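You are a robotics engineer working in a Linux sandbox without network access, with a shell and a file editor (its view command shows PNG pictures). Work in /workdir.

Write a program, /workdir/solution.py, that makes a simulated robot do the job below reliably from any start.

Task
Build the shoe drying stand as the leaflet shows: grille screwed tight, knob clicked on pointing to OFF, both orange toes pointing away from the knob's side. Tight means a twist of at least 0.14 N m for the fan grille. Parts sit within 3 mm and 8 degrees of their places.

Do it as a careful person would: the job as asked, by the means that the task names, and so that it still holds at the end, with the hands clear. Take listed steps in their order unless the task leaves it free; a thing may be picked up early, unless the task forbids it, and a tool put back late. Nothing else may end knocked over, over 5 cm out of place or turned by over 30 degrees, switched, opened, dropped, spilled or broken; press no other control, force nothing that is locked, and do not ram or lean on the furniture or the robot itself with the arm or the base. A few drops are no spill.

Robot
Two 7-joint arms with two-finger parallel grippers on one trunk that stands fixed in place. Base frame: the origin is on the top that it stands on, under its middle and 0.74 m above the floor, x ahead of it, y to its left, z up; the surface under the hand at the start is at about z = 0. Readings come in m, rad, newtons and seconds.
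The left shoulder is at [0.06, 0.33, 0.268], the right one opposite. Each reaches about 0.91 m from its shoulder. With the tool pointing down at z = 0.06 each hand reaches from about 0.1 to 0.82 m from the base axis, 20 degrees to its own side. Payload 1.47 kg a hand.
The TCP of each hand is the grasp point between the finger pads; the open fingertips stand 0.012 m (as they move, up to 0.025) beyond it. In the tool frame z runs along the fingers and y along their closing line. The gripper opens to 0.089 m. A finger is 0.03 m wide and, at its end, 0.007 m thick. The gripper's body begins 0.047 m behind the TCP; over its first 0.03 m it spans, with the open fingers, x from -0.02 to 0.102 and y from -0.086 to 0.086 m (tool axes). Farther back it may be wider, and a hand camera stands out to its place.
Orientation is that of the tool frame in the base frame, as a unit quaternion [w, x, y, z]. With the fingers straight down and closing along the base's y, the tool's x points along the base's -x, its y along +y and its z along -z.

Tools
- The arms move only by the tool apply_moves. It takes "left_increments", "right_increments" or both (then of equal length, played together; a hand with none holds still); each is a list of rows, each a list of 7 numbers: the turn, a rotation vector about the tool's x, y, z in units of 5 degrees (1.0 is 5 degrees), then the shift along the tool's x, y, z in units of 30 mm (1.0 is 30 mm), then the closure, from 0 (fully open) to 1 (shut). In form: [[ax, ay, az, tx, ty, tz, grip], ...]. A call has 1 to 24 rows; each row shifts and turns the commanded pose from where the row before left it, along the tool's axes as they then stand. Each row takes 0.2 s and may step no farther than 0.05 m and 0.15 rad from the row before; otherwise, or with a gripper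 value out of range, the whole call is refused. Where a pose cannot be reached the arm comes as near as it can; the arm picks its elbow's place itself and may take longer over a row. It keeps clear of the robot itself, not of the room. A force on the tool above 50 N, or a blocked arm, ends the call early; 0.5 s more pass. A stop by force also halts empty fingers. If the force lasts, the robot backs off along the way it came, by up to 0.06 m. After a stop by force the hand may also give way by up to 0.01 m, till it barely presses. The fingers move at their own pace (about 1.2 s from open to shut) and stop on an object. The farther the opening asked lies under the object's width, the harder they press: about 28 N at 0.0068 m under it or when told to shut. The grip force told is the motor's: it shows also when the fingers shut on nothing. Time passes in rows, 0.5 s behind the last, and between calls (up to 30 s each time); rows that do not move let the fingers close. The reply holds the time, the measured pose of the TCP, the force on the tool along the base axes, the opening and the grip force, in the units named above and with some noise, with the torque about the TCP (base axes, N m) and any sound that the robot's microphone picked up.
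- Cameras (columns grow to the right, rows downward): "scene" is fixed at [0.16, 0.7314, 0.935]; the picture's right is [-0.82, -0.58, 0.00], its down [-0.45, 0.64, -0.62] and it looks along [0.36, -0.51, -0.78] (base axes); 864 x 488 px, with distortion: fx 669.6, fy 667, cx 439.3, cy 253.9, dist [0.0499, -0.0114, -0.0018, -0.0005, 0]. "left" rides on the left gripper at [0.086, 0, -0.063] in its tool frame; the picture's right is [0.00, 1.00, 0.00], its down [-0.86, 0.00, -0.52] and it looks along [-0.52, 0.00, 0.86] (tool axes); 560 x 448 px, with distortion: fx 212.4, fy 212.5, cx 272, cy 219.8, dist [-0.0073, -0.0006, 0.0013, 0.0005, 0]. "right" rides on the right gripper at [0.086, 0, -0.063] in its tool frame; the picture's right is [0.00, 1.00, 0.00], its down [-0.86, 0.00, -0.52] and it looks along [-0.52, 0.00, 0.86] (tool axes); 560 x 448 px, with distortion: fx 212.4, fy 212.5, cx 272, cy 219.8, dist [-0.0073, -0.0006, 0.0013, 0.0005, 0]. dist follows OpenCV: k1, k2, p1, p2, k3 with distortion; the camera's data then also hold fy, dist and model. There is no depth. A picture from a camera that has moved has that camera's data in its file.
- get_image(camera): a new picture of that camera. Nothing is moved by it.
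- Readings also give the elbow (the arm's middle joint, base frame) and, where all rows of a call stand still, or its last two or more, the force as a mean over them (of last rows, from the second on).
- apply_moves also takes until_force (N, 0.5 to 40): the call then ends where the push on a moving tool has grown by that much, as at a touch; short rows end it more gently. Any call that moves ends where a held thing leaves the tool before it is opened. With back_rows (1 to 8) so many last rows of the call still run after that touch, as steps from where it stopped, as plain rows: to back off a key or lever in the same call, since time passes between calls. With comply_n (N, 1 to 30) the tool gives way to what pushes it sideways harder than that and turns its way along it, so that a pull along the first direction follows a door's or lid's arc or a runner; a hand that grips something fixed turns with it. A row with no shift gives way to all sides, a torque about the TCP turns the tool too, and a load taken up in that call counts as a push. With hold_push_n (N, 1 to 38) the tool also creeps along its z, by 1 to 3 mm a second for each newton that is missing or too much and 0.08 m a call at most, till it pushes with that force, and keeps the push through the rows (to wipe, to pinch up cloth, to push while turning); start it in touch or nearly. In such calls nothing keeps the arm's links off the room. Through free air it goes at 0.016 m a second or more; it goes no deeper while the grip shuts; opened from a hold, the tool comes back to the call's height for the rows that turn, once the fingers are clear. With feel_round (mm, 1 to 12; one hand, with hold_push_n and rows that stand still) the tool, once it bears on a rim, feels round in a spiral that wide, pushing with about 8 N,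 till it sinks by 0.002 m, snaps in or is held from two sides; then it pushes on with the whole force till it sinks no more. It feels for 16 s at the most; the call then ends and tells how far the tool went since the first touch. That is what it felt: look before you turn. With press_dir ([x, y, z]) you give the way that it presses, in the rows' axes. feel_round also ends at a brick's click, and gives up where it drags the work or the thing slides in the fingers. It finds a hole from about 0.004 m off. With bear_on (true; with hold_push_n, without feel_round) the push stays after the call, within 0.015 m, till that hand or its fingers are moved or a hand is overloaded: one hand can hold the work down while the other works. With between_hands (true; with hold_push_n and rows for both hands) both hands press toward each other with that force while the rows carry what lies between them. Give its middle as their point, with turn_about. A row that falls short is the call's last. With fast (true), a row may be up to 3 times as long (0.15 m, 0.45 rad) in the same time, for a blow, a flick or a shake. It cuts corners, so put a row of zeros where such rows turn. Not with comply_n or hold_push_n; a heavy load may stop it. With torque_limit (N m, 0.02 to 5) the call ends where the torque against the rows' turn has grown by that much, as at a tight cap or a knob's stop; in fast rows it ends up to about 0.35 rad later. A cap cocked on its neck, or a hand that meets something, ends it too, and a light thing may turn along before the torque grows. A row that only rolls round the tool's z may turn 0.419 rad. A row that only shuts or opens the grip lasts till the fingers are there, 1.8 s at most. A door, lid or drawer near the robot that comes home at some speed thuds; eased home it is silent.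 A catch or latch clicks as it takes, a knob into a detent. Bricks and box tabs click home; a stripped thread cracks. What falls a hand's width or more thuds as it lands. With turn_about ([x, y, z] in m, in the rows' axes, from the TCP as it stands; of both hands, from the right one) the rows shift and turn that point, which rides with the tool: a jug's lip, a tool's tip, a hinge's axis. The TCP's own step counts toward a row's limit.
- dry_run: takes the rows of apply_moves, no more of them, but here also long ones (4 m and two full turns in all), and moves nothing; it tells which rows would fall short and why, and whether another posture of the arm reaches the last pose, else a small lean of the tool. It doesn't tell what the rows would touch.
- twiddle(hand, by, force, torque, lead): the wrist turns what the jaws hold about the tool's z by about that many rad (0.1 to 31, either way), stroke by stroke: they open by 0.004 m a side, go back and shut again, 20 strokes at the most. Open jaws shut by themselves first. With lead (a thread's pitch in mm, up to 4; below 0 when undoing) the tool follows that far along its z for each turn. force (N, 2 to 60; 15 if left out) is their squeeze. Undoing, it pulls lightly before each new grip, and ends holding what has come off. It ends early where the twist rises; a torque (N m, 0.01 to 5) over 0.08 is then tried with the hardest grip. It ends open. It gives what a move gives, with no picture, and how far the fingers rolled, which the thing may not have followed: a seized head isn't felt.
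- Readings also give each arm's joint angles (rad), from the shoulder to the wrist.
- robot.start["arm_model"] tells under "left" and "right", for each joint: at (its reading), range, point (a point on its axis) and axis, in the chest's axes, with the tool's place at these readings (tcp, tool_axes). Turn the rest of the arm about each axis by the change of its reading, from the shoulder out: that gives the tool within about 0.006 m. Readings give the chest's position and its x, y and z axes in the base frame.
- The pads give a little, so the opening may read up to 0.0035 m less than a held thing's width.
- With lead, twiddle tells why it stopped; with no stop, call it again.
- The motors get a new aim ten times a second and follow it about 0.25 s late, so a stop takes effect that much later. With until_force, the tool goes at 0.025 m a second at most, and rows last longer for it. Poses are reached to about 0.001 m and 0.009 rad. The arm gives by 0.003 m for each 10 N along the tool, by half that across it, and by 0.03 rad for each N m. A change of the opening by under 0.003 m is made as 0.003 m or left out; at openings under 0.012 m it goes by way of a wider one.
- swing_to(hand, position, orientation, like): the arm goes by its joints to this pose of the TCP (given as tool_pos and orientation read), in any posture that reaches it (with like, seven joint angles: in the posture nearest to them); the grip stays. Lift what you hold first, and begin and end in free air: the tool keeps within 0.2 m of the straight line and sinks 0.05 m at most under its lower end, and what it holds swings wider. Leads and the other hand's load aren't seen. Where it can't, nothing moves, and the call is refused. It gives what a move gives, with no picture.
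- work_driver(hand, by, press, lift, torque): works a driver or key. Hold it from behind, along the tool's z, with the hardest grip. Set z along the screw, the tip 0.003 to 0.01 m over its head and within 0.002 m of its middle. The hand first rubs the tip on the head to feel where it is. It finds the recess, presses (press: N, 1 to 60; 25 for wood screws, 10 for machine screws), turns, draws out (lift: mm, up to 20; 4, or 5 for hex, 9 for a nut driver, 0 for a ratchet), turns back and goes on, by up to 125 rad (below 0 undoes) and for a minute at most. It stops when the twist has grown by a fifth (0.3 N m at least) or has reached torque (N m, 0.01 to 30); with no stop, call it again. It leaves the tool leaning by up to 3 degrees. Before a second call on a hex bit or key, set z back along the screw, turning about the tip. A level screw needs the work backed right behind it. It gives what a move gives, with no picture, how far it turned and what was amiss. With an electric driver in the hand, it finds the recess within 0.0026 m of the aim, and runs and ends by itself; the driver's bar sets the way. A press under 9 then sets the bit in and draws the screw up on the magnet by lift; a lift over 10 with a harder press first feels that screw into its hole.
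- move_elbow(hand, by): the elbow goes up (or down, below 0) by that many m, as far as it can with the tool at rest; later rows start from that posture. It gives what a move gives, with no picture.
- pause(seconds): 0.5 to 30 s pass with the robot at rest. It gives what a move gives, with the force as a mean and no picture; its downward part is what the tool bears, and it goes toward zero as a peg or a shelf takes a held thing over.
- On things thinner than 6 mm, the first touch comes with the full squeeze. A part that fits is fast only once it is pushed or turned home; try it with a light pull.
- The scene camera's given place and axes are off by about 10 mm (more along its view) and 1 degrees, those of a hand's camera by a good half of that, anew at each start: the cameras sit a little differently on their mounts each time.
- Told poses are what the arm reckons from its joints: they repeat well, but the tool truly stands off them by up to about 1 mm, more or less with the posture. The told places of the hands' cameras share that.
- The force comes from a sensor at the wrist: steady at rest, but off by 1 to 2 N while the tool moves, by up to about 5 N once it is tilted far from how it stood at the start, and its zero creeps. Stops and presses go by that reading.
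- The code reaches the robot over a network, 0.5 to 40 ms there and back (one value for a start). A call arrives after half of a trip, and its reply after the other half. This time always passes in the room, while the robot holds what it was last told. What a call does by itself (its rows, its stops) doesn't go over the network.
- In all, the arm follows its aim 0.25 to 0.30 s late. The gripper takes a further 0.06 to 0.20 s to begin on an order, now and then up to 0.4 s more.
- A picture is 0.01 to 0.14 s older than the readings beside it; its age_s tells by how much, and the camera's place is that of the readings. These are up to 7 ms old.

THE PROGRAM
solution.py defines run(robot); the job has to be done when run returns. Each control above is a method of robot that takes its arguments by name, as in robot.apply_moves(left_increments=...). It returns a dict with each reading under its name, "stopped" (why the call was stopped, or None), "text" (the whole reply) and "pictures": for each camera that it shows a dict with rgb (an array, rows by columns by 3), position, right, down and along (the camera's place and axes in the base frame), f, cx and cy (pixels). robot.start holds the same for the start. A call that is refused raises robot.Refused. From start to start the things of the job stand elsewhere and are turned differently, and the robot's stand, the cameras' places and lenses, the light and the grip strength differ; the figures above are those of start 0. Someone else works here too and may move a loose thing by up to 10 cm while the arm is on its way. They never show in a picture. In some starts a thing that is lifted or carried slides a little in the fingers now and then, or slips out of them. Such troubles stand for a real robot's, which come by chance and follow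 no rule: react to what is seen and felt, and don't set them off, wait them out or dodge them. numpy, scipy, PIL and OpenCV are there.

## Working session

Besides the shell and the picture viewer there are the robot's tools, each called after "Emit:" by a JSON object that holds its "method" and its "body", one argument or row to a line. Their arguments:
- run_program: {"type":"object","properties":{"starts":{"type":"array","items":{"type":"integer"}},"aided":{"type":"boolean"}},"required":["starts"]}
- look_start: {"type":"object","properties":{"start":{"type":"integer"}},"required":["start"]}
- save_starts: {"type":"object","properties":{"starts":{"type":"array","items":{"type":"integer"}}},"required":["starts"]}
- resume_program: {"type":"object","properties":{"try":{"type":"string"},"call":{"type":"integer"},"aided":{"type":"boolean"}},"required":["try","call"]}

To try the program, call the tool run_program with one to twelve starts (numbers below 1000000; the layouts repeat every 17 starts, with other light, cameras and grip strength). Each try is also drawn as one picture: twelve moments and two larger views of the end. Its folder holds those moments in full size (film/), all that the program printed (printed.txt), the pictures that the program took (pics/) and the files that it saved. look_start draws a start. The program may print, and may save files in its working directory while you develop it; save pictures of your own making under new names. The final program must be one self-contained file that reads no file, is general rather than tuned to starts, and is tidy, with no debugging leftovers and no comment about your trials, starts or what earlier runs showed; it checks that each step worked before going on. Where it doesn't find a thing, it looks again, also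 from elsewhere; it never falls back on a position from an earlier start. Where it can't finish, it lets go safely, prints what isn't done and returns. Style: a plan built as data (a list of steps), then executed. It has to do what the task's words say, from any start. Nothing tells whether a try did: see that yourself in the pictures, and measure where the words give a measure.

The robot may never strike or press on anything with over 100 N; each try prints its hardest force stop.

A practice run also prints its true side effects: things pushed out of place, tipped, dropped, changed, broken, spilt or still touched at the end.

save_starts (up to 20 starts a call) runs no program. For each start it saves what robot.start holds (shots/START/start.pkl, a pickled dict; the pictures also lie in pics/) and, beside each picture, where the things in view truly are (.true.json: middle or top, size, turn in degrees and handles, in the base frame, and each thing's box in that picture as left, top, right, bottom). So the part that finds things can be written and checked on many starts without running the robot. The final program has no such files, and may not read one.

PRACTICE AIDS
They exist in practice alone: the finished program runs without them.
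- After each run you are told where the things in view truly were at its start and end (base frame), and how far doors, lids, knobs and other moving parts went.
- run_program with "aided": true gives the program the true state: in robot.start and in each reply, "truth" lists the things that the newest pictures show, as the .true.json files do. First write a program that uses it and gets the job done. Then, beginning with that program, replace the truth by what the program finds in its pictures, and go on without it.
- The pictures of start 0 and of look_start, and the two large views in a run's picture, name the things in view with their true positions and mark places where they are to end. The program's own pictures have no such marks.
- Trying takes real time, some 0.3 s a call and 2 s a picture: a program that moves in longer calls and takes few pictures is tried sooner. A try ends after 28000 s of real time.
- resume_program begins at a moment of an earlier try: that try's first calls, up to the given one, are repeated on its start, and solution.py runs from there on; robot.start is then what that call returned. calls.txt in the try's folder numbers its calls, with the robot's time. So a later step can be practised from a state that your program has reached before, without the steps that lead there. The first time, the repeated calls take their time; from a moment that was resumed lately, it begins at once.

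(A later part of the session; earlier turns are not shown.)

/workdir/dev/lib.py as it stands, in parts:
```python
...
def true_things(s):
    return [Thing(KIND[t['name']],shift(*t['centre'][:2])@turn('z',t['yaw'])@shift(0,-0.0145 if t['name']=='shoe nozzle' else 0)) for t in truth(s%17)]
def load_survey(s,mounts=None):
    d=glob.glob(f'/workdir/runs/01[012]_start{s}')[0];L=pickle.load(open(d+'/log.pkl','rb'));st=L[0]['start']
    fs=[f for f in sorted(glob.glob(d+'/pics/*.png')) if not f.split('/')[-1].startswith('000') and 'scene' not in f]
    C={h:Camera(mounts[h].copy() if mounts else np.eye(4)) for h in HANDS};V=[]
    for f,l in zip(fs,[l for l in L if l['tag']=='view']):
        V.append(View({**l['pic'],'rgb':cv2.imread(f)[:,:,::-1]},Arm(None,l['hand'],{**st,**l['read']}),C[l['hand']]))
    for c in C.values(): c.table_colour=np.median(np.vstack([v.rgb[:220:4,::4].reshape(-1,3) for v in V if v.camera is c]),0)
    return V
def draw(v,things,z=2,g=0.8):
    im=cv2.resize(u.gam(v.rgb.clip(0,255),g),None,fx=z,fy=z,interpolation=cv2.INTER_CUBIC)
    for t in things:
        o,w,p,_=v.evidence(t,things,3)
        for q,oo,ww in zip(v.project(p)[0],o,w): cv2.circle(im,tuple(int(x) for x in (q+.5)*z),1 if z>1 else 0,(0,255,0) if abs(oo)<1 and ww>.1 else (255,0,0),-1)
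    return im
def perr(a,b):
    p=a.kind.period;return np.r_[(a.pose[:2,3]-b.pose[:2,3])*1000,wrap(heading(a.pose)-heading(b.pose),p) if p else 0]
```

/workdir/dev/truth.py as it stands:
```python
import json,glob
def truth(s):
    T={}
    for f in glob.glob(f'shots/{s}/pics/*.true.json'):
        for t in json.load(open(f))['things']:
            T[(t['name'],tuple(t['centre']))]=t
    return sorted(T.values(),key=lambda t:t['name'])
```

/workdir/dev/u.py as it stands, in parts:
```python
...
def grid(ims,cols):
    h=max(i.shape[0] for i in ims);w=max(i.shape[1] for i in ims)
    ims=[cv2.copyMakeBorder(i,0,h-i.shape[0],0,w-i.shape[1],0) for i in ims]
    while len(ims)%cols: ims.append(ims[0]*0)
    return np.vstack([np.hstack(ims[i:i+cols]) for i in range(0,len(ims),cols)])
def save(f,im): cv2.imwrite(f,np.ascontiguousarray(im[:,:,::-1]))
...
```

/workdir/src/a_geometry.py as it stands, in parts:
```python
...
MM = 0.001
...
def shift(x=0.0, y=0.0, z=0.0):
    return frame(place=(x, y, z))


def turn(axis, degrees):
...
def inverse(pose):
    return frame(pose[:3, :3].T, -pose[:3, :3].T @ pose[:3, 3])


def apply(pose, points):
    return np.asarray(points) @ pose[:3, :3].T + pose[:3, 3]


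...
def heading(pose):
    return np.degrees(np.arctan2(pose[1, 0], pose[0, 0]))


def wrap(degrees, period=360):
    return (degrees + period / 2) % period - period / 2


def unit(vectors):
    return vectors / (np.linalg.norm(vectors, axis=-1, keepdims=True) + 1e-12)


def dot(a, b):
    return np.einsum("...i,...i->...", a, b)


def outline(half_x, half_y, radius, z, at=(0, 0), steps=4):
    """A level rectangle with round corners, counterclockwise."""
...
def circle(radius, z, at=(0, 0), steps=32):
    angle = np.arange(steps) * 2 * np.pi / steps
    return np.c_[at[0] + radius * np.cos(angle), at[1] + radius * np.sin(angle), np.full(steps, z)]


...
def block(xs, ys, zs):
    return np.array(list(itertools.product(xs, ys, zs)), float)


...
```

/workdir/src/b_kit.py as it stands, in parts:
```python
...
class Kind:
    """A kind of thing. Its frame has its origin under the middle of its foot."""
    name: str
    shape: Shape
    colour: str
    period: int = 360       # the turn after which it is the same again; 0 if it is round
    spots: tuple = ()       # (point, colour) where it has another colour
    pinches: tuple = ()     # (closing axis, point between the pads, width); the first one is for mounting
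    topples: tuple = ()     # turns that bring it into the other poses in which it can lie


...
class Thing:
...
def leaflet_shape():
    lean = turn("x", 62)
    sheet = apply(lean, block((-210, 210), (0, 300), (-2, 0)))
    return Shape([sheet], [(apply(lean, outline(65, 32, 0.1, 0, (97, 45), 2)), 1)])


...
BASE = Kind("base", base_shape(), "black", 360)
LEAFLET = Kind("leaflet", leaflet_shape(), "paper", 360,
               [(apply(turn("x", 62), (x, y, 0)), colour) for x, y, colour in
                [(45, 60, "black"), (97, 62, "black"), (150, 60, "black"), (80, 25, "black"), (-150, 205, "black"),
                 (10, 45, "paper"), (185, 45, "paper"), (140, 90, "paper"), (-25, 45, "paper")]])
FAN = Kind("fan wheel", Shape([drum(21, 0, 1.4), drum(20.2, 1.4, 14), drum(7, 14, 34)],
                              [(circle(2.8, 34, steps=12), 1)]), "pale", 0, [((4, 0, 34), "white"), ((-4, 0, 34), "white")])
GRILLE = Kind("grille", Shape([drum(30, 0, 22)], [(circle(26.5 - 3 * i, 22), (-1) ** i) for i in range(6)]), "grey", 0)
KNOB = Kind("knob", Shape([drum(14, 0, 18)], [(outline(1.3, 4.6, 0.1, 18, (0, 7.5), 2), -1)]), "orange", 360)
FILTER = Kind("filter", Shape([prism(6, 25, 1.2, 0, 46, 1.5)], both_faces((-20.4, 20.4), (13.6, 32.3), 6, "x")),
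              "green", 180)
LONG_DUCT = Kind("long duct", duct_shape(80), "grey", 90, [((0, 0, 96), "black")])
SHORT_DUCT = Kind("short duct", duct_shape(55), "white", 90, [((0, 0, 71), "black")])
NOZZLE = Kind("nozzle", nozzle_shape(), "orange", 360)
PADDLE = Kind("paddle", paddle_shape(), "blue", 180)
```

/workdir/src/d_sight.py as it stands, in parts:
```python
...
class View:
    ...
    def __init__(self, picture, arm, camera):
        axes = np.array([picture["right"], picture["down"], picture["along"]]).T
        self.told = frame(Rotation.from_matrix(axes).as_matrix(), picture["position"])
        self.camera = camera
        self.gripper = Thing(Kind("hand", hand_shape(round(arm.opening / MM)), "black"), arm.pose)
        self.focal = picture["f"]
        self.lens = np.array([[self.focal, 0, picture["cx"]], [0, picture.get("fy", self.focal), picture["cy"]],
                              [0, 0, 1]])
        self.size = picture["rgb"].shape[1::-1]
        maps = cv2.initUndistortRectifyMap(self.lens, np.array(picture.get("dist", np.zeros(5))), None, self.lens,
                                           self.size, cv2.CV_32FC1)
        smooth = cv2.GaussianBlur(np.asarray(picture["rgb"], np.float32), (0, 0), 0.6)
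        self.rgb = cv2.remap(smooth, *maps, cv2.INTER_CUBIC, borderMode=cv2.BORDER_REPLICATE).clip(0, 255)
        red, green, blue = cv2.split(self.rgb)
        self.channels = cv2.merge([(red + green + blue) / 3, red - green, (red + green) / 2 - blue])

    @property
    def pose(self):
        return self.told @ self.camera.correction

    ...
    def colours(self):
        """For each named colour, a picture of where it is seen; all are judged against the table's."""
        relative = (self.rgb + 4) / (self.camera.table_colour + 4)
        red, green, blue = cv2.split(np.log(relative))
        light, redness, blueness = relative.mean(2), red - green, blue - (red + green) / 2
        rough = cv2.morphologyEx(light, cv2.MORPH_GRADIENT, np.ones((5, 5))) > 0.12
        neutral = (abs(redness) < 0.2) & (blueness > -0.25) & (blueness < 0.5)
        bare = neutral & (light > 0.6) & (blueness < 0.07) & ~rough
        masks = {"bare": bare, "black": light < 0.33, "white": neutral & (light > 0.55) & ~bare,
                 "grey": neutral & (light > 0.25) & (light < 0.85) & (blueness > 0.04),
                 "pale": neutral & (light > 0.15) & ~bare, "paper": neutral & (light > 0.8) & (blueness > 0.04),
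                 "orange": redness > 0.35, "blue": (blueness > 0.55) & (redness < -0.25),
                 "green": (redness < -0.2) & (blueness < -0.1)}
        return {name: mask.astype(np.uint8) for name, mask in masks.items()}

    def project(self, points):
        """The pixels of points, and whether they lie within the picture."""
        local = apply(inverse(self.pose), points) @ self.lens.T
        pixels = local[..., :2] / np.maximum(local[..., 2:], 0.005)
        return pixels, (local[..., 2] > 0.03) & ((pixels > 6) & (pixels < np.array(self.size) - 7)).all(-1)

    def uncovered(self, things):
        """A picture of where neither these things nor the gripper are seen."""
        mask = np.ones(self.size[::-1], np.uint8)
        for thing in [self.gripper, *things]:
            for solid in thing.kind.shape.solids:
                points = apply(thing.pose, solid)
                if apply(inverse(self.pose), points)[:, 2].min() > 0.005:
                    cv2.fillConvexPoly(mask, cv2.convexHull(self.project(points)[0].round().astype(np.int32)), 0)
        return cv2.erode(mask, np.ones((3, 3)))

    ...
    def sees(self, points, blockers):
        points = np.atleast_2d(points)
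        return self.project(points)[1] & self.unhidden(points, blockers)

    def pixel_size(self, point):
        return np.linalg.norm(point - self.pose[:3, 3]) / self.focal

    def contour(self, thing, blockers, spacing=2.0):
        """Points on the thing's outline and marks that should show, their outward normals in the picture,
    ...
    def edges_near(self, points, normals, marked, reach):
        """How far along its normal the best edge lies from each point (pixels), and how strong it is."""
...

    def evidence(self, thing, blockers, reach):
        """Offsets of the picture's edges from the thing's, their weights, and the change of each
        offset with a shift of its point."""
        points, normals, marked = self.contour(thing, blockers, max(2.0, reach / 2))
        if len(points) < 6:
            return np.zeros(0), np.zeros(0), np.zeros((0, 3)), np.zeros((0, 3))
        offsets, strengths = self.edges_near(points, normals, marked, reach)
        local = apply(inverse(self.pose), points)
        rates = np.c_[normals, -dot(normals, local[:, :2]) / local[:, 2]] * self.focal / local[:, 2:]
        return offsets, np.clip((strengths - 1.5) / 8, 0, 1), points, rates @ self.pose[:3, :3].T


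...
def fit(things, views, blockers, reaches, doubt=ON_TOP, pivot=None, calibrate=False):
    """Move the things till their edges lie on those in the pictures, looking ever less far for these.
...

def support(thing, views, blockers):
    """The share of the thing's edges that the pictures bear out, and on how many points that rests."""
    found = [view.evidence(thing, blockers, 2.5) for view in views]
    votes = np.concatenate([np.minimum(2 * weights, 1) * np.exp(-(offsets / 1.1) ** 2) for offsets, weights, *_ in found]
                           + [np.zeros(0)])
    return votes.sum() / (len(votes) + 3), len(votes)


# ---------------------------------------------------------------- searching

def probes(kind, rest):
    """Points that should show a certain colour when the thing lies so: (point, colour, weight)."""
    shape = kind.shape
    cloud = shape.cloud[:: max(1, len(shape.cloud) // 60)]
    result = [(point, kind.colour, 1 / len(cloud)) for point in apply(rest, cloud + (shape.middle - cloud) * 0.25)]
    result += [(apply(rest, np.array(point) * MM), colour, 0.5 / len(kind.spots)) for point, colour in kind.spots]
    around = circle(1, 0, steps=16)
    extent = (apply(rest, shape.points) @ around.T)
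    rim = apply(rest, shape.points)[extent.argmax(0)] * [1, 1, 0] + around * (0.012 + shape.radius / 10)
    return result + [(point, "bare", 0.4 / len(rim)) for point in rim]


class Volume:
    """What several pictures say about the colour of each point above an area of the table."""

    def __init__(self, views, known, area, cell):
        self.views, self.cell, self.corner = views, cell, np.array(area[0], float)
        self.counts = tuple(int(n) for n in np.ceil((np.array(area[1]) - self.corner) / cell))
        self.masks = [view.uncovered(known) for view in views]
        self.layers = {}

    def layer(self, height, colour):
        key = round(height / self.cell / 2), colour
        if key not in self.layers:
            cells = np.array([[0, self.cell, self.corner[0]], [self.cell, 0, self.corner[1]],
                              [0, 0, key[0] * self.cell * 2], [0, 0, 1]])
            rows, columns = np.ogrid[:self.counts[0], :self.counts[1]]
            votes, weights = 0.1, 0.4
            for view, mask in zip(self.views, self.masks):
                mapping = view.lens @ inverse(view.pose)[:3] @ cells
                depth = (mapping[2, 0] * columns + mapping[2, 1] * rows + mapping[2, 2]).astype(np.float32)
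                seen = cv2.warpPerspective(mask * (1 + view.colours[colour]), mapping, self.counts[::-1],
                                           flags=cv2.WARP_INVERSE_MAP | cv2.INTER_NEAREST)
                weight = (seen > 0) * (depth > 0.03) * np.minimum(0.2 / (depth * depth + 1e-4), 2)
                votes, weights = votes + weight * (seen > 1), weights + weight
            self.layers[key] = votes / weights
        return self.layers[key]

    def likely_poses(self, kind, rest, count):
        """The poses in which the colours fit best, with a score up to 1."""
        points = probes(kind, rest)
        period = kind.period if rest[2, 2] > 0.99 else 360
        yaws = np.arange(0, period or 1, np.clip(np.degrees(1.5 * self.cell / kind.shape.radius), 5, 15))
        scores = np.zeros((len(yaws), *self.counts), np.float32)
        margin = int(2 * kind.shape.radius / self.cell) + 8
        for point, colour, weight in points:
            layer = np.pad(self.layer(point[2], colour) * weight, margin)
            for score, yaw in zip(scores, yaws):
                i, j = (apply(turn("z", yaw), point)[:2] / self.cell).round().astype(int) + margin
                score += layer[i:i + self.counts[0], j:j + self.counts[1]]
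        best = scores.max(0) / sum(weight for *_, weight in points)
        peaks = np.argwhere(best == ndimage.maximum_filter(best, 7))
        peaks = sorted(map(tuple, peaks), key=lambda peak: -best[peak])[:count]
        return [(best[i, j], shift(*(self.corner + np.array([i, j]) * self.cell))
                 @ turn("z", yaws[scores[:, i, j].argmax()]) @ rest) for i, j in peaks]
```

View /workdir/pics/m.jpg

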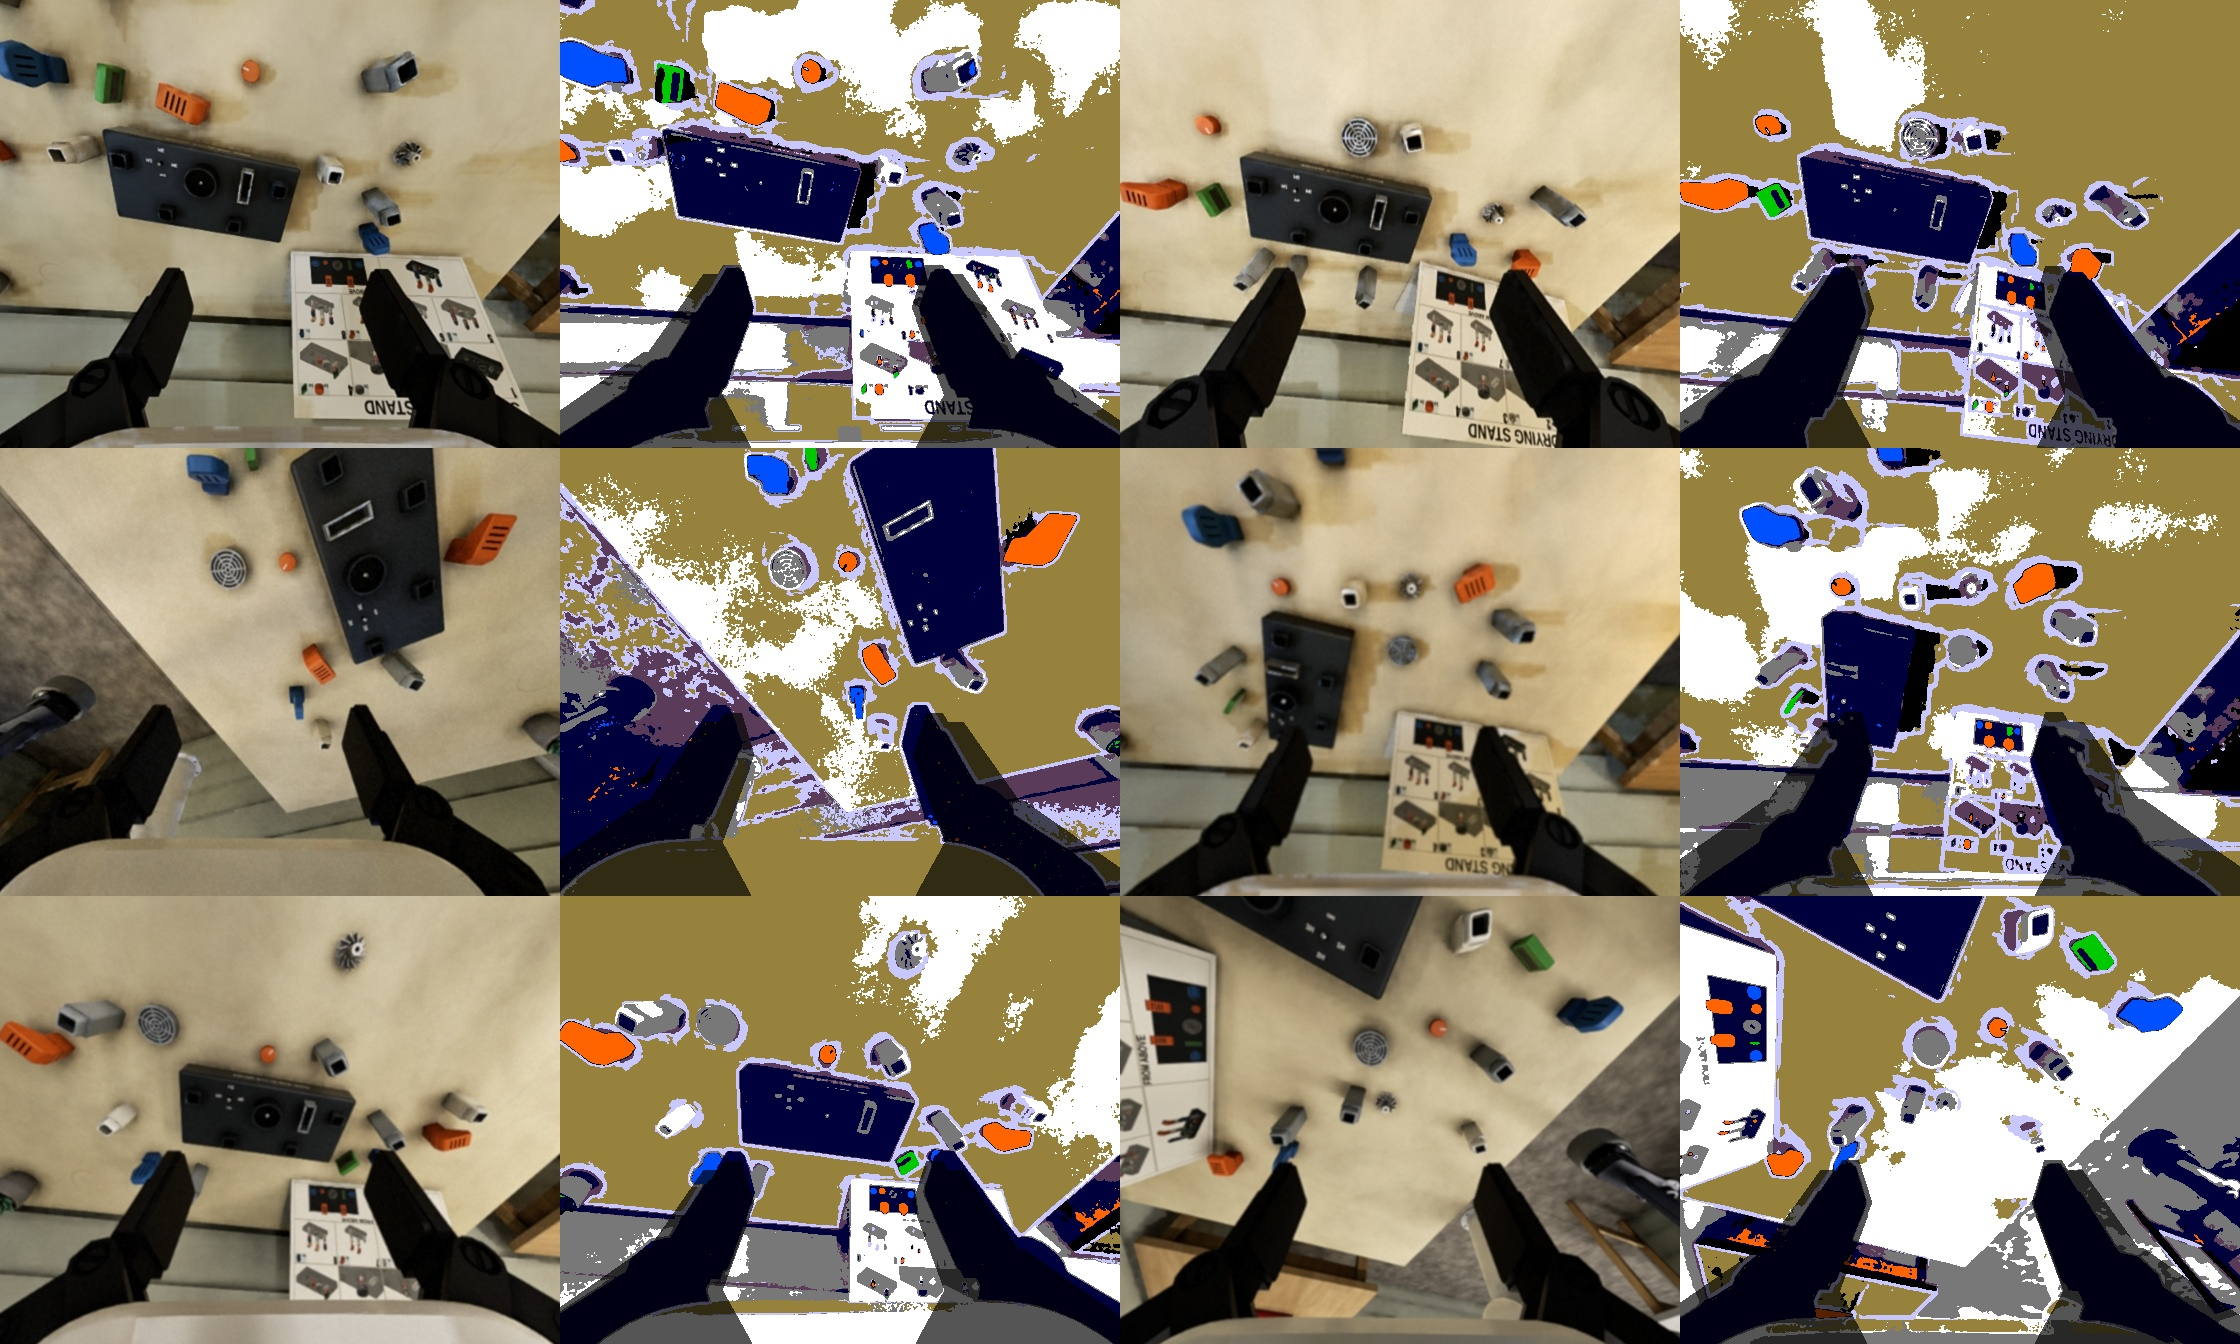

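```bash
cd /workdir; python - <<'E'
s=open('src/d_sight.py').read()
a=s.index('        bare = neutral');b=s.index('        return {name: mask')
s=s[:a]+'''        bare = neutral & (light > 0.6) & (blueness < 0.16) & ~rough
        masks = {"bare": bare, "black": light < 0.33, "white": neutral & (light > 0.55) & ~bare,
                 "grey": neutral & (light > 0.25) & (light < 0.85) & (blueness > 0.04) & ~bare,
                 "pale": neutral & (light > 0.15) & ~bare, "light": neutral & (light > 0.65),
                 "orange": redness > 0.35, "blue": (blueness > 0.55) & (redness < -0.25),
                 "green": (redness < -0.2) & (blueness < -0.1)}
'''+s[b:]
a=s.index('                points = apply(thing.pose, solid)');b=s.index('        return cv2.erode')
s=s[:a]+'''                points = apply(self.lens_from(thing.pose), solid)
                front, behind = points[points[:, 2] > 0.01], points[points[:, 2] <= 0.01, None]
                cut = front + (behind - front) * (front[:, 2:] - 0.01) / (front[:, 2:] - behind[..., 2:])
                points = np.vstack([front, *cut])
                if len(points):
                    cv2.fillConvexPoly(mask, cv2.convexHull((points[:, :2] / points[:, 2:]).round().astype(np.int32)), 0)
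'''+s[b:]
s=s.replace('''    def project(self, points):
        """The pixels of points, and whether they lie within the picture."""
        local = apply(inverse(self.pose), points) @ self.lens.T
''','''    def lens_from(self, pose):
        """The matrix from points in a frame to pixels times depth."""
        return self.lens @ (inverse(self.pose) @ pose)[:3]

    def project(self, points):
        """The pixels of points, and whether they lie within the picture."""
        local = apply(self.lens_from(np.eye(4)), points)
''')
s=s.replace('mapping = view.lens @ inverse(view.pose)[:3] @ cells','mapping = view.lens_from(np.eye(4)) @ cells')
a=s.index('def probes(');b=s.index('class Volume')
s=s[:a]+'''def probes(kind, rest):
    """Points that should show a certain colour when the thing lies so: (point, colour, weight)."""
    shape = kind.shape
    cloud = shape.cloud[np.random.default_rng(0).choice(len(shape.cloud), 60)]
    inner = apply(rest, cloud + unit(shape.middle - cloud) * (0.003 + shape.radius / 25))
    result = [(point, kind.colour, 1 / len(inner)) for point in inner]
    result += [(apply(rest, np.array(point) * MM), colour, 0.5 / len(kind.spots)) for point, colour in kind.spots]
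    hull = ConvexHull(apply(rest, shape.points)[:, :2])
    middle = apply(rest, shape.middle) * [1, 1, 0]
    for ray in circle(1, 0, steps=24):
        rates = np.maximum(hull.equations[:, :2] @ ray[:2], 1e-6)
        reach = ((0.015 - hull.equations @ [*middle[:2], 1]) / rates).min()
        result.append((middle + ray * reach, "bare", 0.4 / 24))
    return result


'''+s[b:]
s=s.replace('key = round(height / self.cell / 2), colour','key = round(height / self.cell), colour').replace('key[0] * self.cell * 2','key[0] * self.cell')
open('src/d_sight.py','w').write(s)
s=open('src/b_kit.py').read()
a=s.index('LEAFLET = Kind');b=s.index('FAN = ')
s=s[:a]+'''LEAFLET = Kind("leaflet", leaflet_shape(), "light", 360,
               [(apply(turn("x", 62), (x, y, 0)), colour) for x, y, colour in
                [(75, 68, "orange"), (125, 68, "orange"), (49, 28, "blue"), (152, 28, "blue"), (50, 58, "black"),
                 (100, 60, "black"), (150, 58, "black"), (15, 45, "light"), (185, 45, "light"), (150, 92, "light")]])
'''+s[b:]
s=s.replace('outline(65, 32, 0.1, 0, (97, 45), 2)','outline(64, 32, 0.1, 0, (100, 44), 2)')
open('src/b_kit.py','w').write(s)
E
cat > dev/t_seed.py <<'E'
exec(open('/workdir/dev/lib.py').read())
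ref=pickle.load(open('dev/ref.pkl','rb'))
for s in range(17,34):
    t0=time.time();V=load_survey(s);T=true_things(s);t1=time.time()
    vol=Volume(V,[],((0,-.8),(1.1,.9)),.008)
    b=vol.likely_poses(BASE,np.eye(4),2)
    V=load_survey(s,ref[s][0]);vol=Volume(V,T[:1],((0,-.8),(1.1,.9)),.008);l=vol.likely_poses(LEAFLET,np.eye(4),3)
    e=perr(Thing(BASE,b[0][1]),T[0]);e[2]=wrap(e[2],180)
    L=Thing(LEAFLET,l[0][1]);fit([L],V,T[:1],(10,8,6,4,3))
    print(s,f'{time.time()-t1:.1f}s','base',[round(float(x[0]),2) for x in b],e,'leaflet',[(round(float(x[0]),2),*x[1][:2,3].round(2).tolist(),round(heading(x[1]))) for x in l],L.pose[:2,3].round(3).tolist(),round(heading(L.pose),1),np.array(support(L,V,T[:1])))
E
python dev/t_seed.py
```

```text
17 0.9s base [0.71, 0.63] [0. 4. 2.] leaflet [(0.77, 0.61, -0.32, 35), (0.77, 0.64, -0.3, 45), (0.77, 0.65, -0.07, -115)] [0.607, -0.321] 34.8 [   0.06 1887.  ]
18 0.8s base [0.78, 0.59] [ -4. -10.   1.] leaflet [(0.79, 0.29, 0.18, -95), (0.79, 0.26, -0.02, -110), (0.78, 0.27, -0.15, -85)] [0.288, 0.175] -94.8 [   0.07 2526.  ]
19 0.8s base [0.79, 0.65] [-6. -7. -2.] leaflet [(0.79, 0.28, -0.22, -70), (0.78, 0.23, -0.04, -90), (0.78, 0.24, -0.07, -80)] [0.28, -0.214] -69.9 [   0.06 2171.  ]
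20 0.9s base [0.67, 0.59] [-2. -2.  0.] leaflet [(0.78, 0.36, -0.27, -10), (0.78, 0.39, -0.38, 35), (0.78, 0.33, -0.38, 60)] [0.357, -0.272] -9.5 [   0.11 2248.  ]
21 0.8s base [0.74, 0.63] [-12.  13.  -3.] leaflet [(0.78, 0.24, 0.14, -95), (0.78, 0.25, 0.01, -85), (0.78, 0.24, -0.03, -95)] [0.241, 0.146] -95.2 [   0.06 2002.  ]
22 0.8s base [0.77, 0.58] [-3. -6. -1.] leaflet [(0.78, 0.27, 0.12, -110), (0.78, 0.22, -0.01, -90), (0.78, 0.22, -0.06, -95)] [0.272, 0.12] -109.8 [   0.09 2282.  ]
23 0.8s base [0.78, 0.64] [-4. -1.  3.] leaflet [(0.78, 0.29, -0.09, -90), (0.78, 0.3, -0.12, -90), (0.78, 0.34, -0.1, -80)] [0.289, -0.09] -90.3 [   0.04 2991.  ]
24 0.8s base [0.75, 0.59] [ 1. 16.  2.] leaflet [(0.79, 0.55, 0.22, 105), (0.79, 0.56, 0.3, 95), (0.79, 0.58, 0.34, 85)] [0.552, 0.227] 105.5 [   0.09 2505.  ]
25 0.9s base [0.76, 0.61] [-7. -6.  1.] leaflet [(0.79, 0.31, -0.25, -95), (0.79, 0.27, 0.05, -100), (0.79, 0.29, -0.04, -70)] [0.312, -0.246] -95.0 [   0.05 2258.  ]
26 0.9s base [0.74, 0.65] [ 3. -0. -2.] leaflet [(0.79, 0.27, 0.01, -90), (0.79, 0.27, 0.11, -90), (0.79, 0.23, -0.18, -105)] [0.272, 0.008] -89.9 [   0.06 2911.  ]
27 0.8s base [0.77, 0.6] [-4.  5.  4.] leaflet [(0.79, 0.29, -0.02, -85), (0.79, 0.28, 0.1, -85), (0.79, 0.26, 0.14, -80)] [0.288, -0.017] -84.9 [   0.08 3051.  ]
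28 0.8s base [0.78, 0.73] [ 0. -6.  2.] leaflet [(0.79, 0.54, -0.2, 85), (0.79, 0.24, 0.13, -90), (0.79, 0.26, 0.01, -95)] [0.543, -0.199] 84.4 [   0.08 2852.  ]
29 0.9s base [0.78, 0.7] [-2.  4.  1.] leaflet [(0.79, 0.3, 0.2, -115), (0.79, 0.51, 0.23, 135), (0.78, 0.58, 0.19, 115)] [0.296, 0.199] -115.0 [   0.1 2308. ]
30 1.0s base [0.74, 0.6] [-11.  -2.  -3.] leaflet [(0.8, 0.3, -0.02, -90), (0.8, 0.31, 0.09, -85), (0.8, 0.31, -0.14, -90)] [0.308, -0.023] -89.9 [   0.08 3365.  ]
31 1.0s base [0.75, 0.67] [ 3. -2. -1.] leaflet [(0.79, 0.29, -0.05, -85), (0.79, 0.32, -0.01, -95), (0.79, 0.27, 0.12, -90)] [0.288, -0.047] -84.8 [   0.06 3002.  ]
32 0.9s base [0.74, 0.56] [ 9. -6. -1.] leaflet [(0.77, 0.41, -0.29, -40), (0.77, 0.42, -0.23, -145), (0.77, 0.5, -0.27, -5)] [0.409, -0.288] -40.0 [   0.07 2356.  ]
33 0.9s base [0.75, 0.59] [ 1. -4.  0.] leaflet [(0.8, 0.3, 0.0, -90), (0.8, 0.3, -0.12, -90), (0.8, 0.32, 0.15, -85)] [0.298, 0.002] -90.8 [   0.07 3263.  ]
```

```bash
cd /workdir; python - <<'E'
s=open('src/d_sight.py').read()
a=s.index('    cloud = shape.cloud[np');b=s.index('    hull = ConvexHull(apply(rest')
s=s[:a]+'''    result = [(apply(rest, np.array(point) * MM), colour, 0.5 / len(kind.spots)) for point, colour in kind.spots]
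    if kind.colour is None:
        return result
    cloud = shape.cloud[np.random.default_rng(0).choice(len(shape.cloud), 60)]
    inner = apply(rest, cloud + unit(shape.middle - cloud) * (0.003 + shape.radius / 25))
    result += [(point, kind.colour, 1 / len(inner)) for point in inner]
'''+s[b:]
open('src/d_sight.py','w').write(s)
s=open('src/b_kit.py').read()
s=s.replace('leaflet_shape(), "light", 360','leaflet_shape(), None, 360')
open('src/b_kit.py','w').write(s)
E
python dev/t_seed.py | cut -c1-3,44-
```

```text
17 t [(0.97, 0.66, 0.43, -90), (0.78, 0.73, 0.24, 105), (0.65, 0.75, 0.35, 160)] [0.655, 0.434] -88.1 [   0.71 1441.  ]
18 leaflet [(0.97, 0.73, 0.35, -95), (0.8, 0.79, 0.16, 105), (0.72, 0.74, 0.14, 80)] [0.722, 0.352] -92.5 [   0.62 1348.  ]
19 flet [(0.96, 0.8, 0.3, -85), (0.82, 0.91, 0.13, 120), (0.79, 0.83, 0.1, 75)] [0.803, 0.299] -84.8 [   0.81 1112.  ]
20 flet [(0.93, 0.68, 0.37, -95), (0.75, 0.72, 0.17, 80), (0.72, 0.66, 0.17, 50)] [0.689, 0.368] -97.8 [   0.75 1438.  ]
21 leaflet [(0.96, 0.82, 0.28, -95), (0.82, 0.91, 0.1, 115), (0.78, 0.84, 0.08, 80)] [0.819, 0.282] -90.3 [   0.52 1108.  ]
22 flet [(0.95, 0.82, 0.39, -95), (0.77, 0.9, 0.21, 115), (0.64, 0.73, 0.34, -50)] [0.815, 0.387] -93.1 [  0.72 860.  ]
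23 flet [(0.94, 0.83, 0.34, -80), (0.81, 0.95, 0.17, 115), (0.78, 0.89, 0.14, 80)] [0.848, 0.341] -84.2 [  0.79 897.  ]
24 flet [(0.95, 0.78, 0.06, -140), (0.74, 0.68, -0.11, 40), (0.72, 0.65, -0.08, 20)] [0.788, 0.061] -137.9 [   0.72 1861.  ]
25 flet [(0.94, 0.85, 0.26, -85), (0.8, 0.88, 0.06, 75), (0.78, 0.93, 0.07, 105)] [0.849, 0.261] -84.0 [  0.79 912.  ]
26 flet [(0.96, 0.75, 0.3, -90), (0.8, 0.86, 0.12, 115), (0.76, 0.78, 0.1, 75)] [0.761, 0.298] -89.1 [   0.7 1243. ]
27 let [(0.96, 0.82, 0.34, -105), (0.77, 0.76, 0.34, -80), (0.77, 0.87, 0.15, 105)] [0.813, 0.346] -100.6 [  0.81 931.  ]
28 flet [(0.97, 0.7, 0.34, -90), (0.77, 0.77, 0.14, 90), (0.77, 0.8, 0.16, 115)] [0.702, 0.338] -90.0 [   0.77 1373.  ]
29 let [(0.96, 0.8, 0.19, -90), (0.83, 0.83, -0.01, 75), (0.78, 0.88, 0.01, 105)] [0.809, 0.196] -89.0 [   0.69 1488.  ]
30 eaflet [(0.91, 0.83, 0.37, -105), (0.77, 0.89, 0.18, 105), (0.68, 0.79, 0.17, 50)] [0.828, 0.371] -99.2 [  0.73 918.  ]
31 flet [(0.9, 0.82, 0.43, -105), (0.74, 0.82, 0.22, 75), (0.68, 0.78, 0.22, 50)] [0.821, 0.428] -104.5 [  0.74 796.  ]
32 flet [(0.95, 0.74, 0.41, -105), (0.76, 0.74, 0.2, 80), (0.73, 0.69, 0.21, 50)] [0.734, 0.408] -101.1 [   0.56 1237.  ]
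33 flet [(0.94, 0.88, 0.37, -90), (0.81, 0.98, 0.19, 115), (0.63, 0.62, 0.51, -85)] [0.882, 0.372] -86.9 [  0.78 694.  ]
```

```bash
cd /workdir; cat >> src/d_sight.py <<'E'


def best_views(thing, views, blockers, count):
    """The views that show the thing largest and least hidden."""
    points = apply(thing.pose, thing.kind.shape.cloud[:: len(thing.kind.shape.cloud) // 12])
    others = [other for other in blockers if other is not thing]
    merit = {view: view.sees(points, others).mean() ** 2 / view.pixel_size(thing.middle) for view in views}
    return sorted((view for view in views if merit[view] > 0), key=merit.get, reverse=True)[:count]


def turned(pose, degrees):
    """The pose turned about the upright through its origin."""
    return shift(*pose[:3, 3]) @ turn("z", degrees) @ shift(*-pose[:3, 3]) @ pose


def settle(kind, pose, views, known):
    """Fit a thing from a rough pose, trying several turns; give the best and its support."""
    views = best_views(Thing(kind, pose), views, known, 5)
    trials = [Thing(kind, turned(pose, angle)) for angle in kind.look_alikes]
    for trial in trials:
        fit([trial], views, known, kind.reaches)
    supports = [support(trial, views, known)[0] for trial in trials]
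    return trials[np.argmax(supports)], max(supports)
E
python - <<'E'
s=open('/workdir/src/b_kit.py').read()
s=s.replace("    pinches: tuple","    look_alikes: tuple = (0,)\n    reaches: tuple = (5,3.5,2.5)\n    pinches: tuple")
s+='''
LONG_DUCT.look_alikes=SHORT_DUCT.look_alikes=(0,30,60)
NOZZLE.look_alikes=(0,180)
PADDLE.look_alikes=(0,-30,30,90)
FILTER.look_alikes=(0,-20,20)
'''
open('/workdir/src/b_kit.py','w').write(s)
E
cat > dev/t_parts.py <<'E'
exec(open('/workdir/dev/lib.py').read())
ref=pickle.load(open('dev/ref.pkl','rb'));S={}
for s in range(17,34):
    T=true_things(s);t1=time.time()
    V=load_survey(s,ref[s][0]);vol=Volume(V,T[:1],((0,-.8),(1.1,.9)),.008);l=vol.likely_poses(LEAFLET,np.eye(4),3)
    L=Thing(LEAFLET,l[0][1]);fit([L],V,T[:1],(10,8,6,4,3));known=[T[0],L]
    for k,n in[(NOZZLE,2),(PADDLE,2),(FILTER,1),(KNOB,1),(LONG_DUCT,4),(GRILLE,1),(SHORT_DUCT,2),(FAN,1)]:
        vol=Volume(V,known,((0.05,-.65),(1.05,.65)),.004);got=[]
        for rank,(sc,p) in enumerate(vol.likely_poses(k,np.eye(4),n+3)):
            t,q=settle(k,p,V,known);m=min([o for o in T if o.kind is k],key=lambda o:np.linalg.norm(perr(t,o)[:2]));e=perr(t,m);ok=np.linalg.norm(e[:2])<4 and (abs(e[2])<6 or k is KNOB)
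            S.setdefault((k.name,ok),[]).append((sc,q,rank,np.linalg.norm(perr(Thing(k,p),m)[:2]),s))
            if ok: got.append(m)
        for m in T:
            if m.kind is k:
                known.append(m)
                if m not in got: print('missed',s,k.name,m.pose[:2,3])
    print(s,round(time.time()-t1,1),end='; ',flush=True)
print()
for k,v in sorted(S.items()):
    v=np.array(v)
    if k[1]: print(k,len(v),'colour',np.percentile(v[:,0],[0,10,50]),'support',np.percentile(v[:,1],[0,10,50]),'rank',v[:,2].max(),'seed err',np.percentile(v[:,3],[50,100]))
    else: print(k,len(v),'colour',np.percentile(v[:,0],[50,90,100]),'support',np.percentile(v[:,1],[50,90,100]),'worst',v[np.argsort(-v[:,0]*v[:,1])[:2]].tolist() and v[np.argsort(-v[:,0]*v[:,1])[:2]].ravel())
E
python dev/t_parts.py
```

```text
missed 17 paddle [0.58 0.39]
missed 17 long duct [ 0.22 -0.07]
missed 17 long duct [0.5  0.37]
missed 17 grille [0.17 0.11]
missed 17 short duct [0.45 0.27]
missed 17 fan wheel [0.41 0.41]
17 3.3; missed 18 grille [0.41 0.27]
missed 18 short duct [ 0.43 -0.46]
18 3.3; missed 19 short duct [ 0.7  -0.41]
19 3.2; missed 20 paddle [0.55 0.44]
20 3.2; missed 21 long duct [0.5  0.05]
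missed 21 grille [ 0.32 -0.14]
missed 21 short duct [ 0.47 -0.36]
21 3.3; missed 22 nozzle [ 0.74 -0.22]
missed 22 grille [ 0.43 -0.19]
22 3.2; missed 23 paddle [0.66 0.34]
missed 23 grille [0.41 0.03]
23 3.1; 24 3.4; 25 3.3; missed 26 nozzle [0.63 0.18]
missed 26 nozzle [ 0.68 -0.32]
missed 26 short duct [ 0.47 -0.3 ]
26 3.3; missed 27 nozzle [0.72 0.4 ]
missed 27 nozzle [ 0.48 -0.3 ]
missed 27 grille [ 0.4  -0.02]
missed 27 short duct [0.44 0.31]
27 3.5; missed 28 short duct [ 0.72 -0.23]
28 3.4; missed 29 nozzle [0.75 0.39]
missed 29 short duct [ 0.49 -0.19]
29 3.5; missed 30 nozzle [ 0.71 -0.35]
missed 30 grille [ 0.54 -0.01]
30 3.4; missed 31 nozzle [ 0.83 -0.06]
missed 31 grille [0.48 0.07]
missed 31 short duct [ 0.5  -0.35]
31 3.6; 32 3.5; missed 33 nozzle [0.68 0.44]
missed 33 filter [0.79 0.27]
33 3.2; 
('fan wheel', np.False_) 52 colour [0.81 0.83 0.84] support [0.31 0.37 0.4 ] worst [  0.83   0.4    0.   757.71  17.     0.83   0.4    1.   758.26  17.  ]
('fan wheel', np.True_) 16 colour [0.86 0.87 0.93] support [0.5  0.54 0.57] rank 0.0 seed err [3.16 5.83]
('filter', np.False_) 52 colour [0.34 0.35 0.62] support [0.39 0.5  0.72] worst [  0.62   0.39   0.    13.04  33.     0.34   0.72   3.   140.43  25.  ]
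('filter', np.True_) 16 colour [0.55 0.57 0.64] support [0.71 0.73 0.81] rank 0.0 seed err [2.53 5.  ]
('grille', np.False_) 59 colour [0.64 0.7  0.81] support [0.17 0.42 0.59] worst [ 0.68  0.59  0.    6.32 21.    0.71  0.53  0.    4.47 30.  ]
('grille', np.True_) 9 colour [0.72 0.74 0.76] support [0.34 0.41 0.86] rank 0.0 seed err [3.   4.47]
('knob', np.False_) 51 colour [0.33 0.35 0.38] support [0.3  0.5  0.57] worst [  0.32   0.57   3.   119.85  22.     0.35   0.51   2.   182.16  19.  ]
('knob', True) 17 colour [0.68 0.78 0.82] support [0.65 0.68 0.72] rank 0.0 seed err [2.24 3.61]
('long duct', np.False_) 54 colour [0.6  0.68 0.74] support [0.26 0.4  0.64] worst [ 0.74  0.64  0.   11.4  17.    0.68  0.46  1.    4.47 21.  ]
('long duct', np.True_) 65 colour [0.55 0.61 0.73] support [0.43 0.69 0.8 ] rank 5.0 seed err [4.12 9.22]
('nozzle', np.False_) 60 colour [0.52 0.82 0.86] support [0.2  0.49 0.63] worst [ 0.86  0.63  1.   27.77 31.    0.8   0.62  2.   10.29 31.  ]
('nozzle', np.True_) 25 colour [0.7  0.79 0.82] support [0.73 0.83 0.89] rank 2.0 seed err [1.9  4.37]
('paddle', np.False_) 54 colour [0.34 0.37 0.83] support [0.34 0.42 0.61] worst [ 0.82  0.61  0.    8.25 17.    0.83  0.51  0.    7.07 23.  ]
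('paddle', np.True_) 31 colour [0.71 0.75 0.8 ] support [0.64 0.77 0.87] rank 1.0 seed err [2.24 6.08]
('short duct', np.False_) 60 colour [0.58 0.73 0.8 ] support [0.24 0.44 0.68] worst [ 0.73  0.68  1.    4.47 28.    0.72  0.58  1.    5.   21.  ]
('short duct', np.True_) 25 colour [0.62 0.7  0.75] support [0.46 0.52 0.66] rank 2.0 seed err [5.   8.06]
```

```bash
cd /workdir; python - <<'E'
s=open('src/d_sight.py').read()
s=s.replace('''masks = {"bare": bare, "black"''','''table = (abs(redness) < 0.15) & (light > 0.6) & (blueness > -0.35) & (blueness < 0.14)
        masks = {"table": table, "black"''').replace('middle + ray * reach, "bare", 0.4 / 24','middle + ray * reach, "table", 0.5 / 24')
s=s.replace('''    def evidence(self, thing''','''    def agreement(self, points, normals, marked, blur):
        """From 0 to 1, how well the picture's slopes at the points agree with edges that have these normals."""
        if blur not in self.slopes:
            smooth = cv2.GaussianBlur(self.channels, (0, 0), 0.7 * blur) if blur > 1 else self.channels
            self.slopes[blur] = [cv2.Scharr(smooth, -1, *order, scale=blur / 32) for order in ((1, 0), (0, 1))]
        pixels = self.project(points)[0].astype(np.float32)
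        right, down = (cv2.remap(slope, pixels, None, cv2.INTER_LINEAR) for slope in self.slopes[blur])
        across = right * normals[:, :1] + down * normals[:, 1:]
        share = dot(across, across) / (dot(right, right) + dot(down, down) + 9)
        return share ** 2 * (~marked | (across[..., 0] > 0))

    def evidence(self, thing''')
s=s.replace("(red + green) / 2 - blue])\n","(red + green) / 2 - blue])\n        self.slopes = {}\n")
a=s.index('def support(');b=s.index('# ---------------------------------------------------------------- searching')
s=s[:a]+'''def support(thing, views, blockers):
    """The share of the thing's edges that the pictures bear out, and on how many points that rests."""
    total = count = 0
    for view in views:
        points, normals, marked = view.contour(thing, blockers)
        if len(points):
            slack = max(1.0, 0.0006 / view.pixel_size(thing.middle))
            offsets = view.edges_near(points, normals, marked, 2.5 * slack)[0]
            total += view.agreement(points[None], normals, marked, 1)[0] @ np.exp(-(offsets / slack / 1.4) ** 2)
            count += len(points)
    return total / (count + 3), count


'''+s[b:]
a=s.index('def turned(')
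s=s[:a]+'''def turned(thing, degrees):
    """The thing turned about the upright through its middle."""
    return Thing(thing.kind, shift(*thing.middle) @ turn("z", degrees) @ shift(*-thing.middle) @ thing.pose)


def period_of(kind, pose):
    return kind.period if abs(pose[2, 2]) > 0.98 else 360


def settle(rough, views, known):
    """From a rough pose, try all turns and small shifts, and fit the best few; give the winner and its support."""
    views = best_views(rough, views, known, 5)
    if not views:
        return rough, 0.0
    step = max(0.002, rough.kind.shape.radius / 28)
    offsets = block(range(-5, 6), range(-5, 6), [0]) * step
    blurs = [max(1, round(step / view.pixel_size(rough.middle))) for view in views]
    near = [other for other in known if other.kind.shape.radius > 0.1]
    trials = [turned(rough, angle) for angle in range(0, period_of(rough.kind, rough.pose) or 1, 10)]
    scores = []
    for trial in trials:
        contours = [view.contour(trial, near, 2.5 * blur) for view, blur in zip(views, blurs)]
        total = sum(view.agreement(points + offsets[:, None], normals, marked, blur).sum(1)
                    for view, blur, (points, normals, marked) in zip(views, blurs, contours) if len(points))
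        trial.pose = shift(*offsets[np.argmax(total)]) @ trial.pose
        scores.append(np.max(total) / (sum(len(points) for points, *_ in contours) + 3))
    peaks = np.flatnonzero(scores == ndimage.maximum_filter1d(scores, 5, mode="wrap"))
    trials = [trials[i] for i in sorted(peaks, key=lambda i: -scores[i])[:3]]
    reaches = np.geomspace(3 * max(blurs), 2.5, 2 + max(blurs))
    for trial in trials:
        fit([trial], views, known, reaches)
    supports = [support(trial, views, known)[0] for trial in trials]
    return trials[np.argmax(supports)], max(supports)
'''
s=s.replace("        period = kind.period if rest[2, 2] > 0.99 else 360\n        yaws = np.arange(0, period or 1,","        yaws = np.arange(0, period_of(kind, rest) or 1,")
open('src/d_sight.py','w').write(s)
s=open('src/b_kit.py').read()
s=s[:s.index('\nLONG_DUCT.look_alikes')].replace("    look_alikes: tuple = (0,)\n    reaches: tuple = (5,3.5,2.5)\n","")
s=s.replace("[(circle(2.8, 34, steps=12), 1)])","[(circle(2.8, 34, steps=12), 1), (circle(7, 34), -1)])")
open('src/b_kit.py','w').write(s)
E
sed -i 's/settle(k,p,V,known)/settle(Thing(k,p),V,known)/' dev/t_parts.py; python dev/t_parts.py
```

```text
missed 17 fan wheel [0.41 0.41]
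17 6.0; 18 5.4; 19 5.4; 20 5.5; 21 5.3; 22 5.5; 23 5.7; 24 5.1; 25 5.3; missed 26 nozzle [ 0.68 -0.32]
26 5.4; 27 5.2; 28 5.3; 29 5.5; missed 30 nozzle [ 0.71 -0.35]
missed 30 short duct [ 0.92 -0.17]
30 5.2; 31 5.4; missed 32 nozzle [ 0.36 -0.34]
32 5.5; missed 33 nozzle [0.68 0.44]
33 5.1; 
('fan wheel', np.False_) 52 colour [0.86 0.89 0.93] support [0.16 0.19 0.54] worst [  0.93   0.54   0.     4.47  17.     0.87   0.19   2.   582.88  24.  ]
('fan wheel', np.True_) 16 colour [0.94 0.95 0.98] support [0.44 0.47 0.51] rank 0.0 seed err [3.61 8.06]
('filter', np.False_) 51 colour [0.42 0.44 0.45] support [0.28 0.37 0.43] worst [  0.45   0.43   1.   329.22  22.     0.44   0.39   1.   352.73  32.  ]
('filter', np.True_) 17 colour [0.65 0.69 0.76] support [0.65 0.67 0.72] rank 0.0 seed err [3.16 7.07]
('grille', np.False_) 51 colour [0.65 0.7  0.73] support [0.09 0.11 0.19] worst [  0.63   0.19   3.   316.06  33.     0.57   0.18   3.   199.81  19.  ]
('grille', np.True_) 17 colour [0.74 0.79 0.88] support [0.42 0.46 0.6 ] rank 0.0 seed err [ 4.47 10.77]
('knob', np.False_) 51 colour [0.44 0.48 0.49] support [0.   0.35 0.41] worst [  0.46   0.41   1.   312.18  28.     0.46   0.4    1.   129.54  20.  ]
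('knob', np.True_) 17 colour [0.85 0.88 0.94] support [0.71 0.73 0.77] rank 0.0 seed err [2.24 5.  ]
('long duct', np.False_) 51 colour [0.63 0.69 0.72] support [0.14 0.25 0.38] worst [  0.69   0.38   3.    23.77  32.     0.72   0.3    3.   265.02  28.  ]
('long duct', np.True_) 68 colour [0.64 0.69 0.79] support [0.62 0.69 0.75] rank 4.0 seed err [ 3.  11.4]
('nozzle', np.False_) 44 colour [0.55 0.61 0.88] support [0.15 0.21 0.49] worst [ 0.87  0.49  1.    4.95 32.    0.87  0.37  1.    0.56 30.  ]
('nozzle', np.True_) 41 colour [0.77 0.82 0.88] support [0.58 0.63 0.79] rank 3.0 seed err [ 3.99 33.84]
('paddle', np.False_) 51 colour [0.42 0.47 0.49] support [0.24 0.33 0.52] worst [  0.47   0.52   2.   278.84  23.     0.49   0.36   2.   211.44  17.  ]
('paddle', np.True_) 34 colour [0.82 0.84 0.88] support [0.53 0.66 0.77] rank 1.0 seed err [2.24 7.81]
('short duct', np.False_) 52 colour [0.62 0.67 0.71] support [0.12 0.22 0.58] worst [  0.69   0.58   2.     3.    30.     0.61   0.29   2.   127.58  21.  ]
('short duct', np.True_) 33 colour [0.77 0.79 0.84] support [0.44 0.49 0.6 ] rank 1.0 seed err [4.12 8.06]
```

```bash
cd /workdir; cat > dev/t_one.py <<'E'
exec(open('/workdir/dev/lib.py').read())
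ref=pickle.load(open('dev/ref.pkl','rb'));out=[]
for s,k in[(26,NOZZLE),(30,NOZZLE),(32,NOZZLE),(33,NOZZLE),(30,SHORT_DUCT)]:
    T=true_things(s);V=load_survey(s,ref[s][0]);known=T[:1]
    vol=Volume(V,known,((0.05,-.65),(1.05,.65)),.004)
    for sc,p in vol.likely_poses(k,np.eye(4),3):
        r=Thing(k,p);t,q=settle(r,V,known);m=min([o for o in T if o.kind is k],key=lambda o:np.linalg.norm(perr(t,o)[:2]));e=perr(t,m)
        if 4<np.abs(e).max() and np.abs(e[:2]).max()<50:
            bv=best_views(m,V,known,5);print(s,round(sc,2),'seed',perr(r,m),(r.middle-m.middle)*1000,'fit',e,round(q,2),'true support',support(m,bv,known))
            for v in bv:
                c=((v.project(m.middle)[0]+.5)*3).astype(int);im=cv2.copyMakeBorder(draw(v,[t],3),100,100,100,100,0);out.append(im[c[1]:c[1]+200,c[0]:c[0]+200])
u.save('pics/m.jpg',u.grid(out,10))
E
python dev/t_one.py
```

```text
26 0.88 seed [  5.54  -0.8  130.79] [-20.32   0.83   0.  ] fit [-8.28 -2.24  0.03] 0.35 true support (np.float64(0.636414795061784), 389)
30 0.87 seed [   0.48   -0.28 -108.21] [-9.6  20.49  0.  ] fit [-5.44  8.84  8.19] 0.37 true support (np.float64(0.6245134861987868), 371)
32 0.87 seed [ -1.44  -4.74 -85.  ] [12.75  8.27  0.  ] fit [ 8.05 -0.08 -1.84] 0.49 true support (np.float64(0.7387769065629849), 472)
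33 0.88 seed [ -1.03  -0.32 125.48] [ -0.26 -25.64   0.  ] fit [ 1.71  1.36 87.83] 0.34 true support (np.float64(0.6379530190214774), 302)
```

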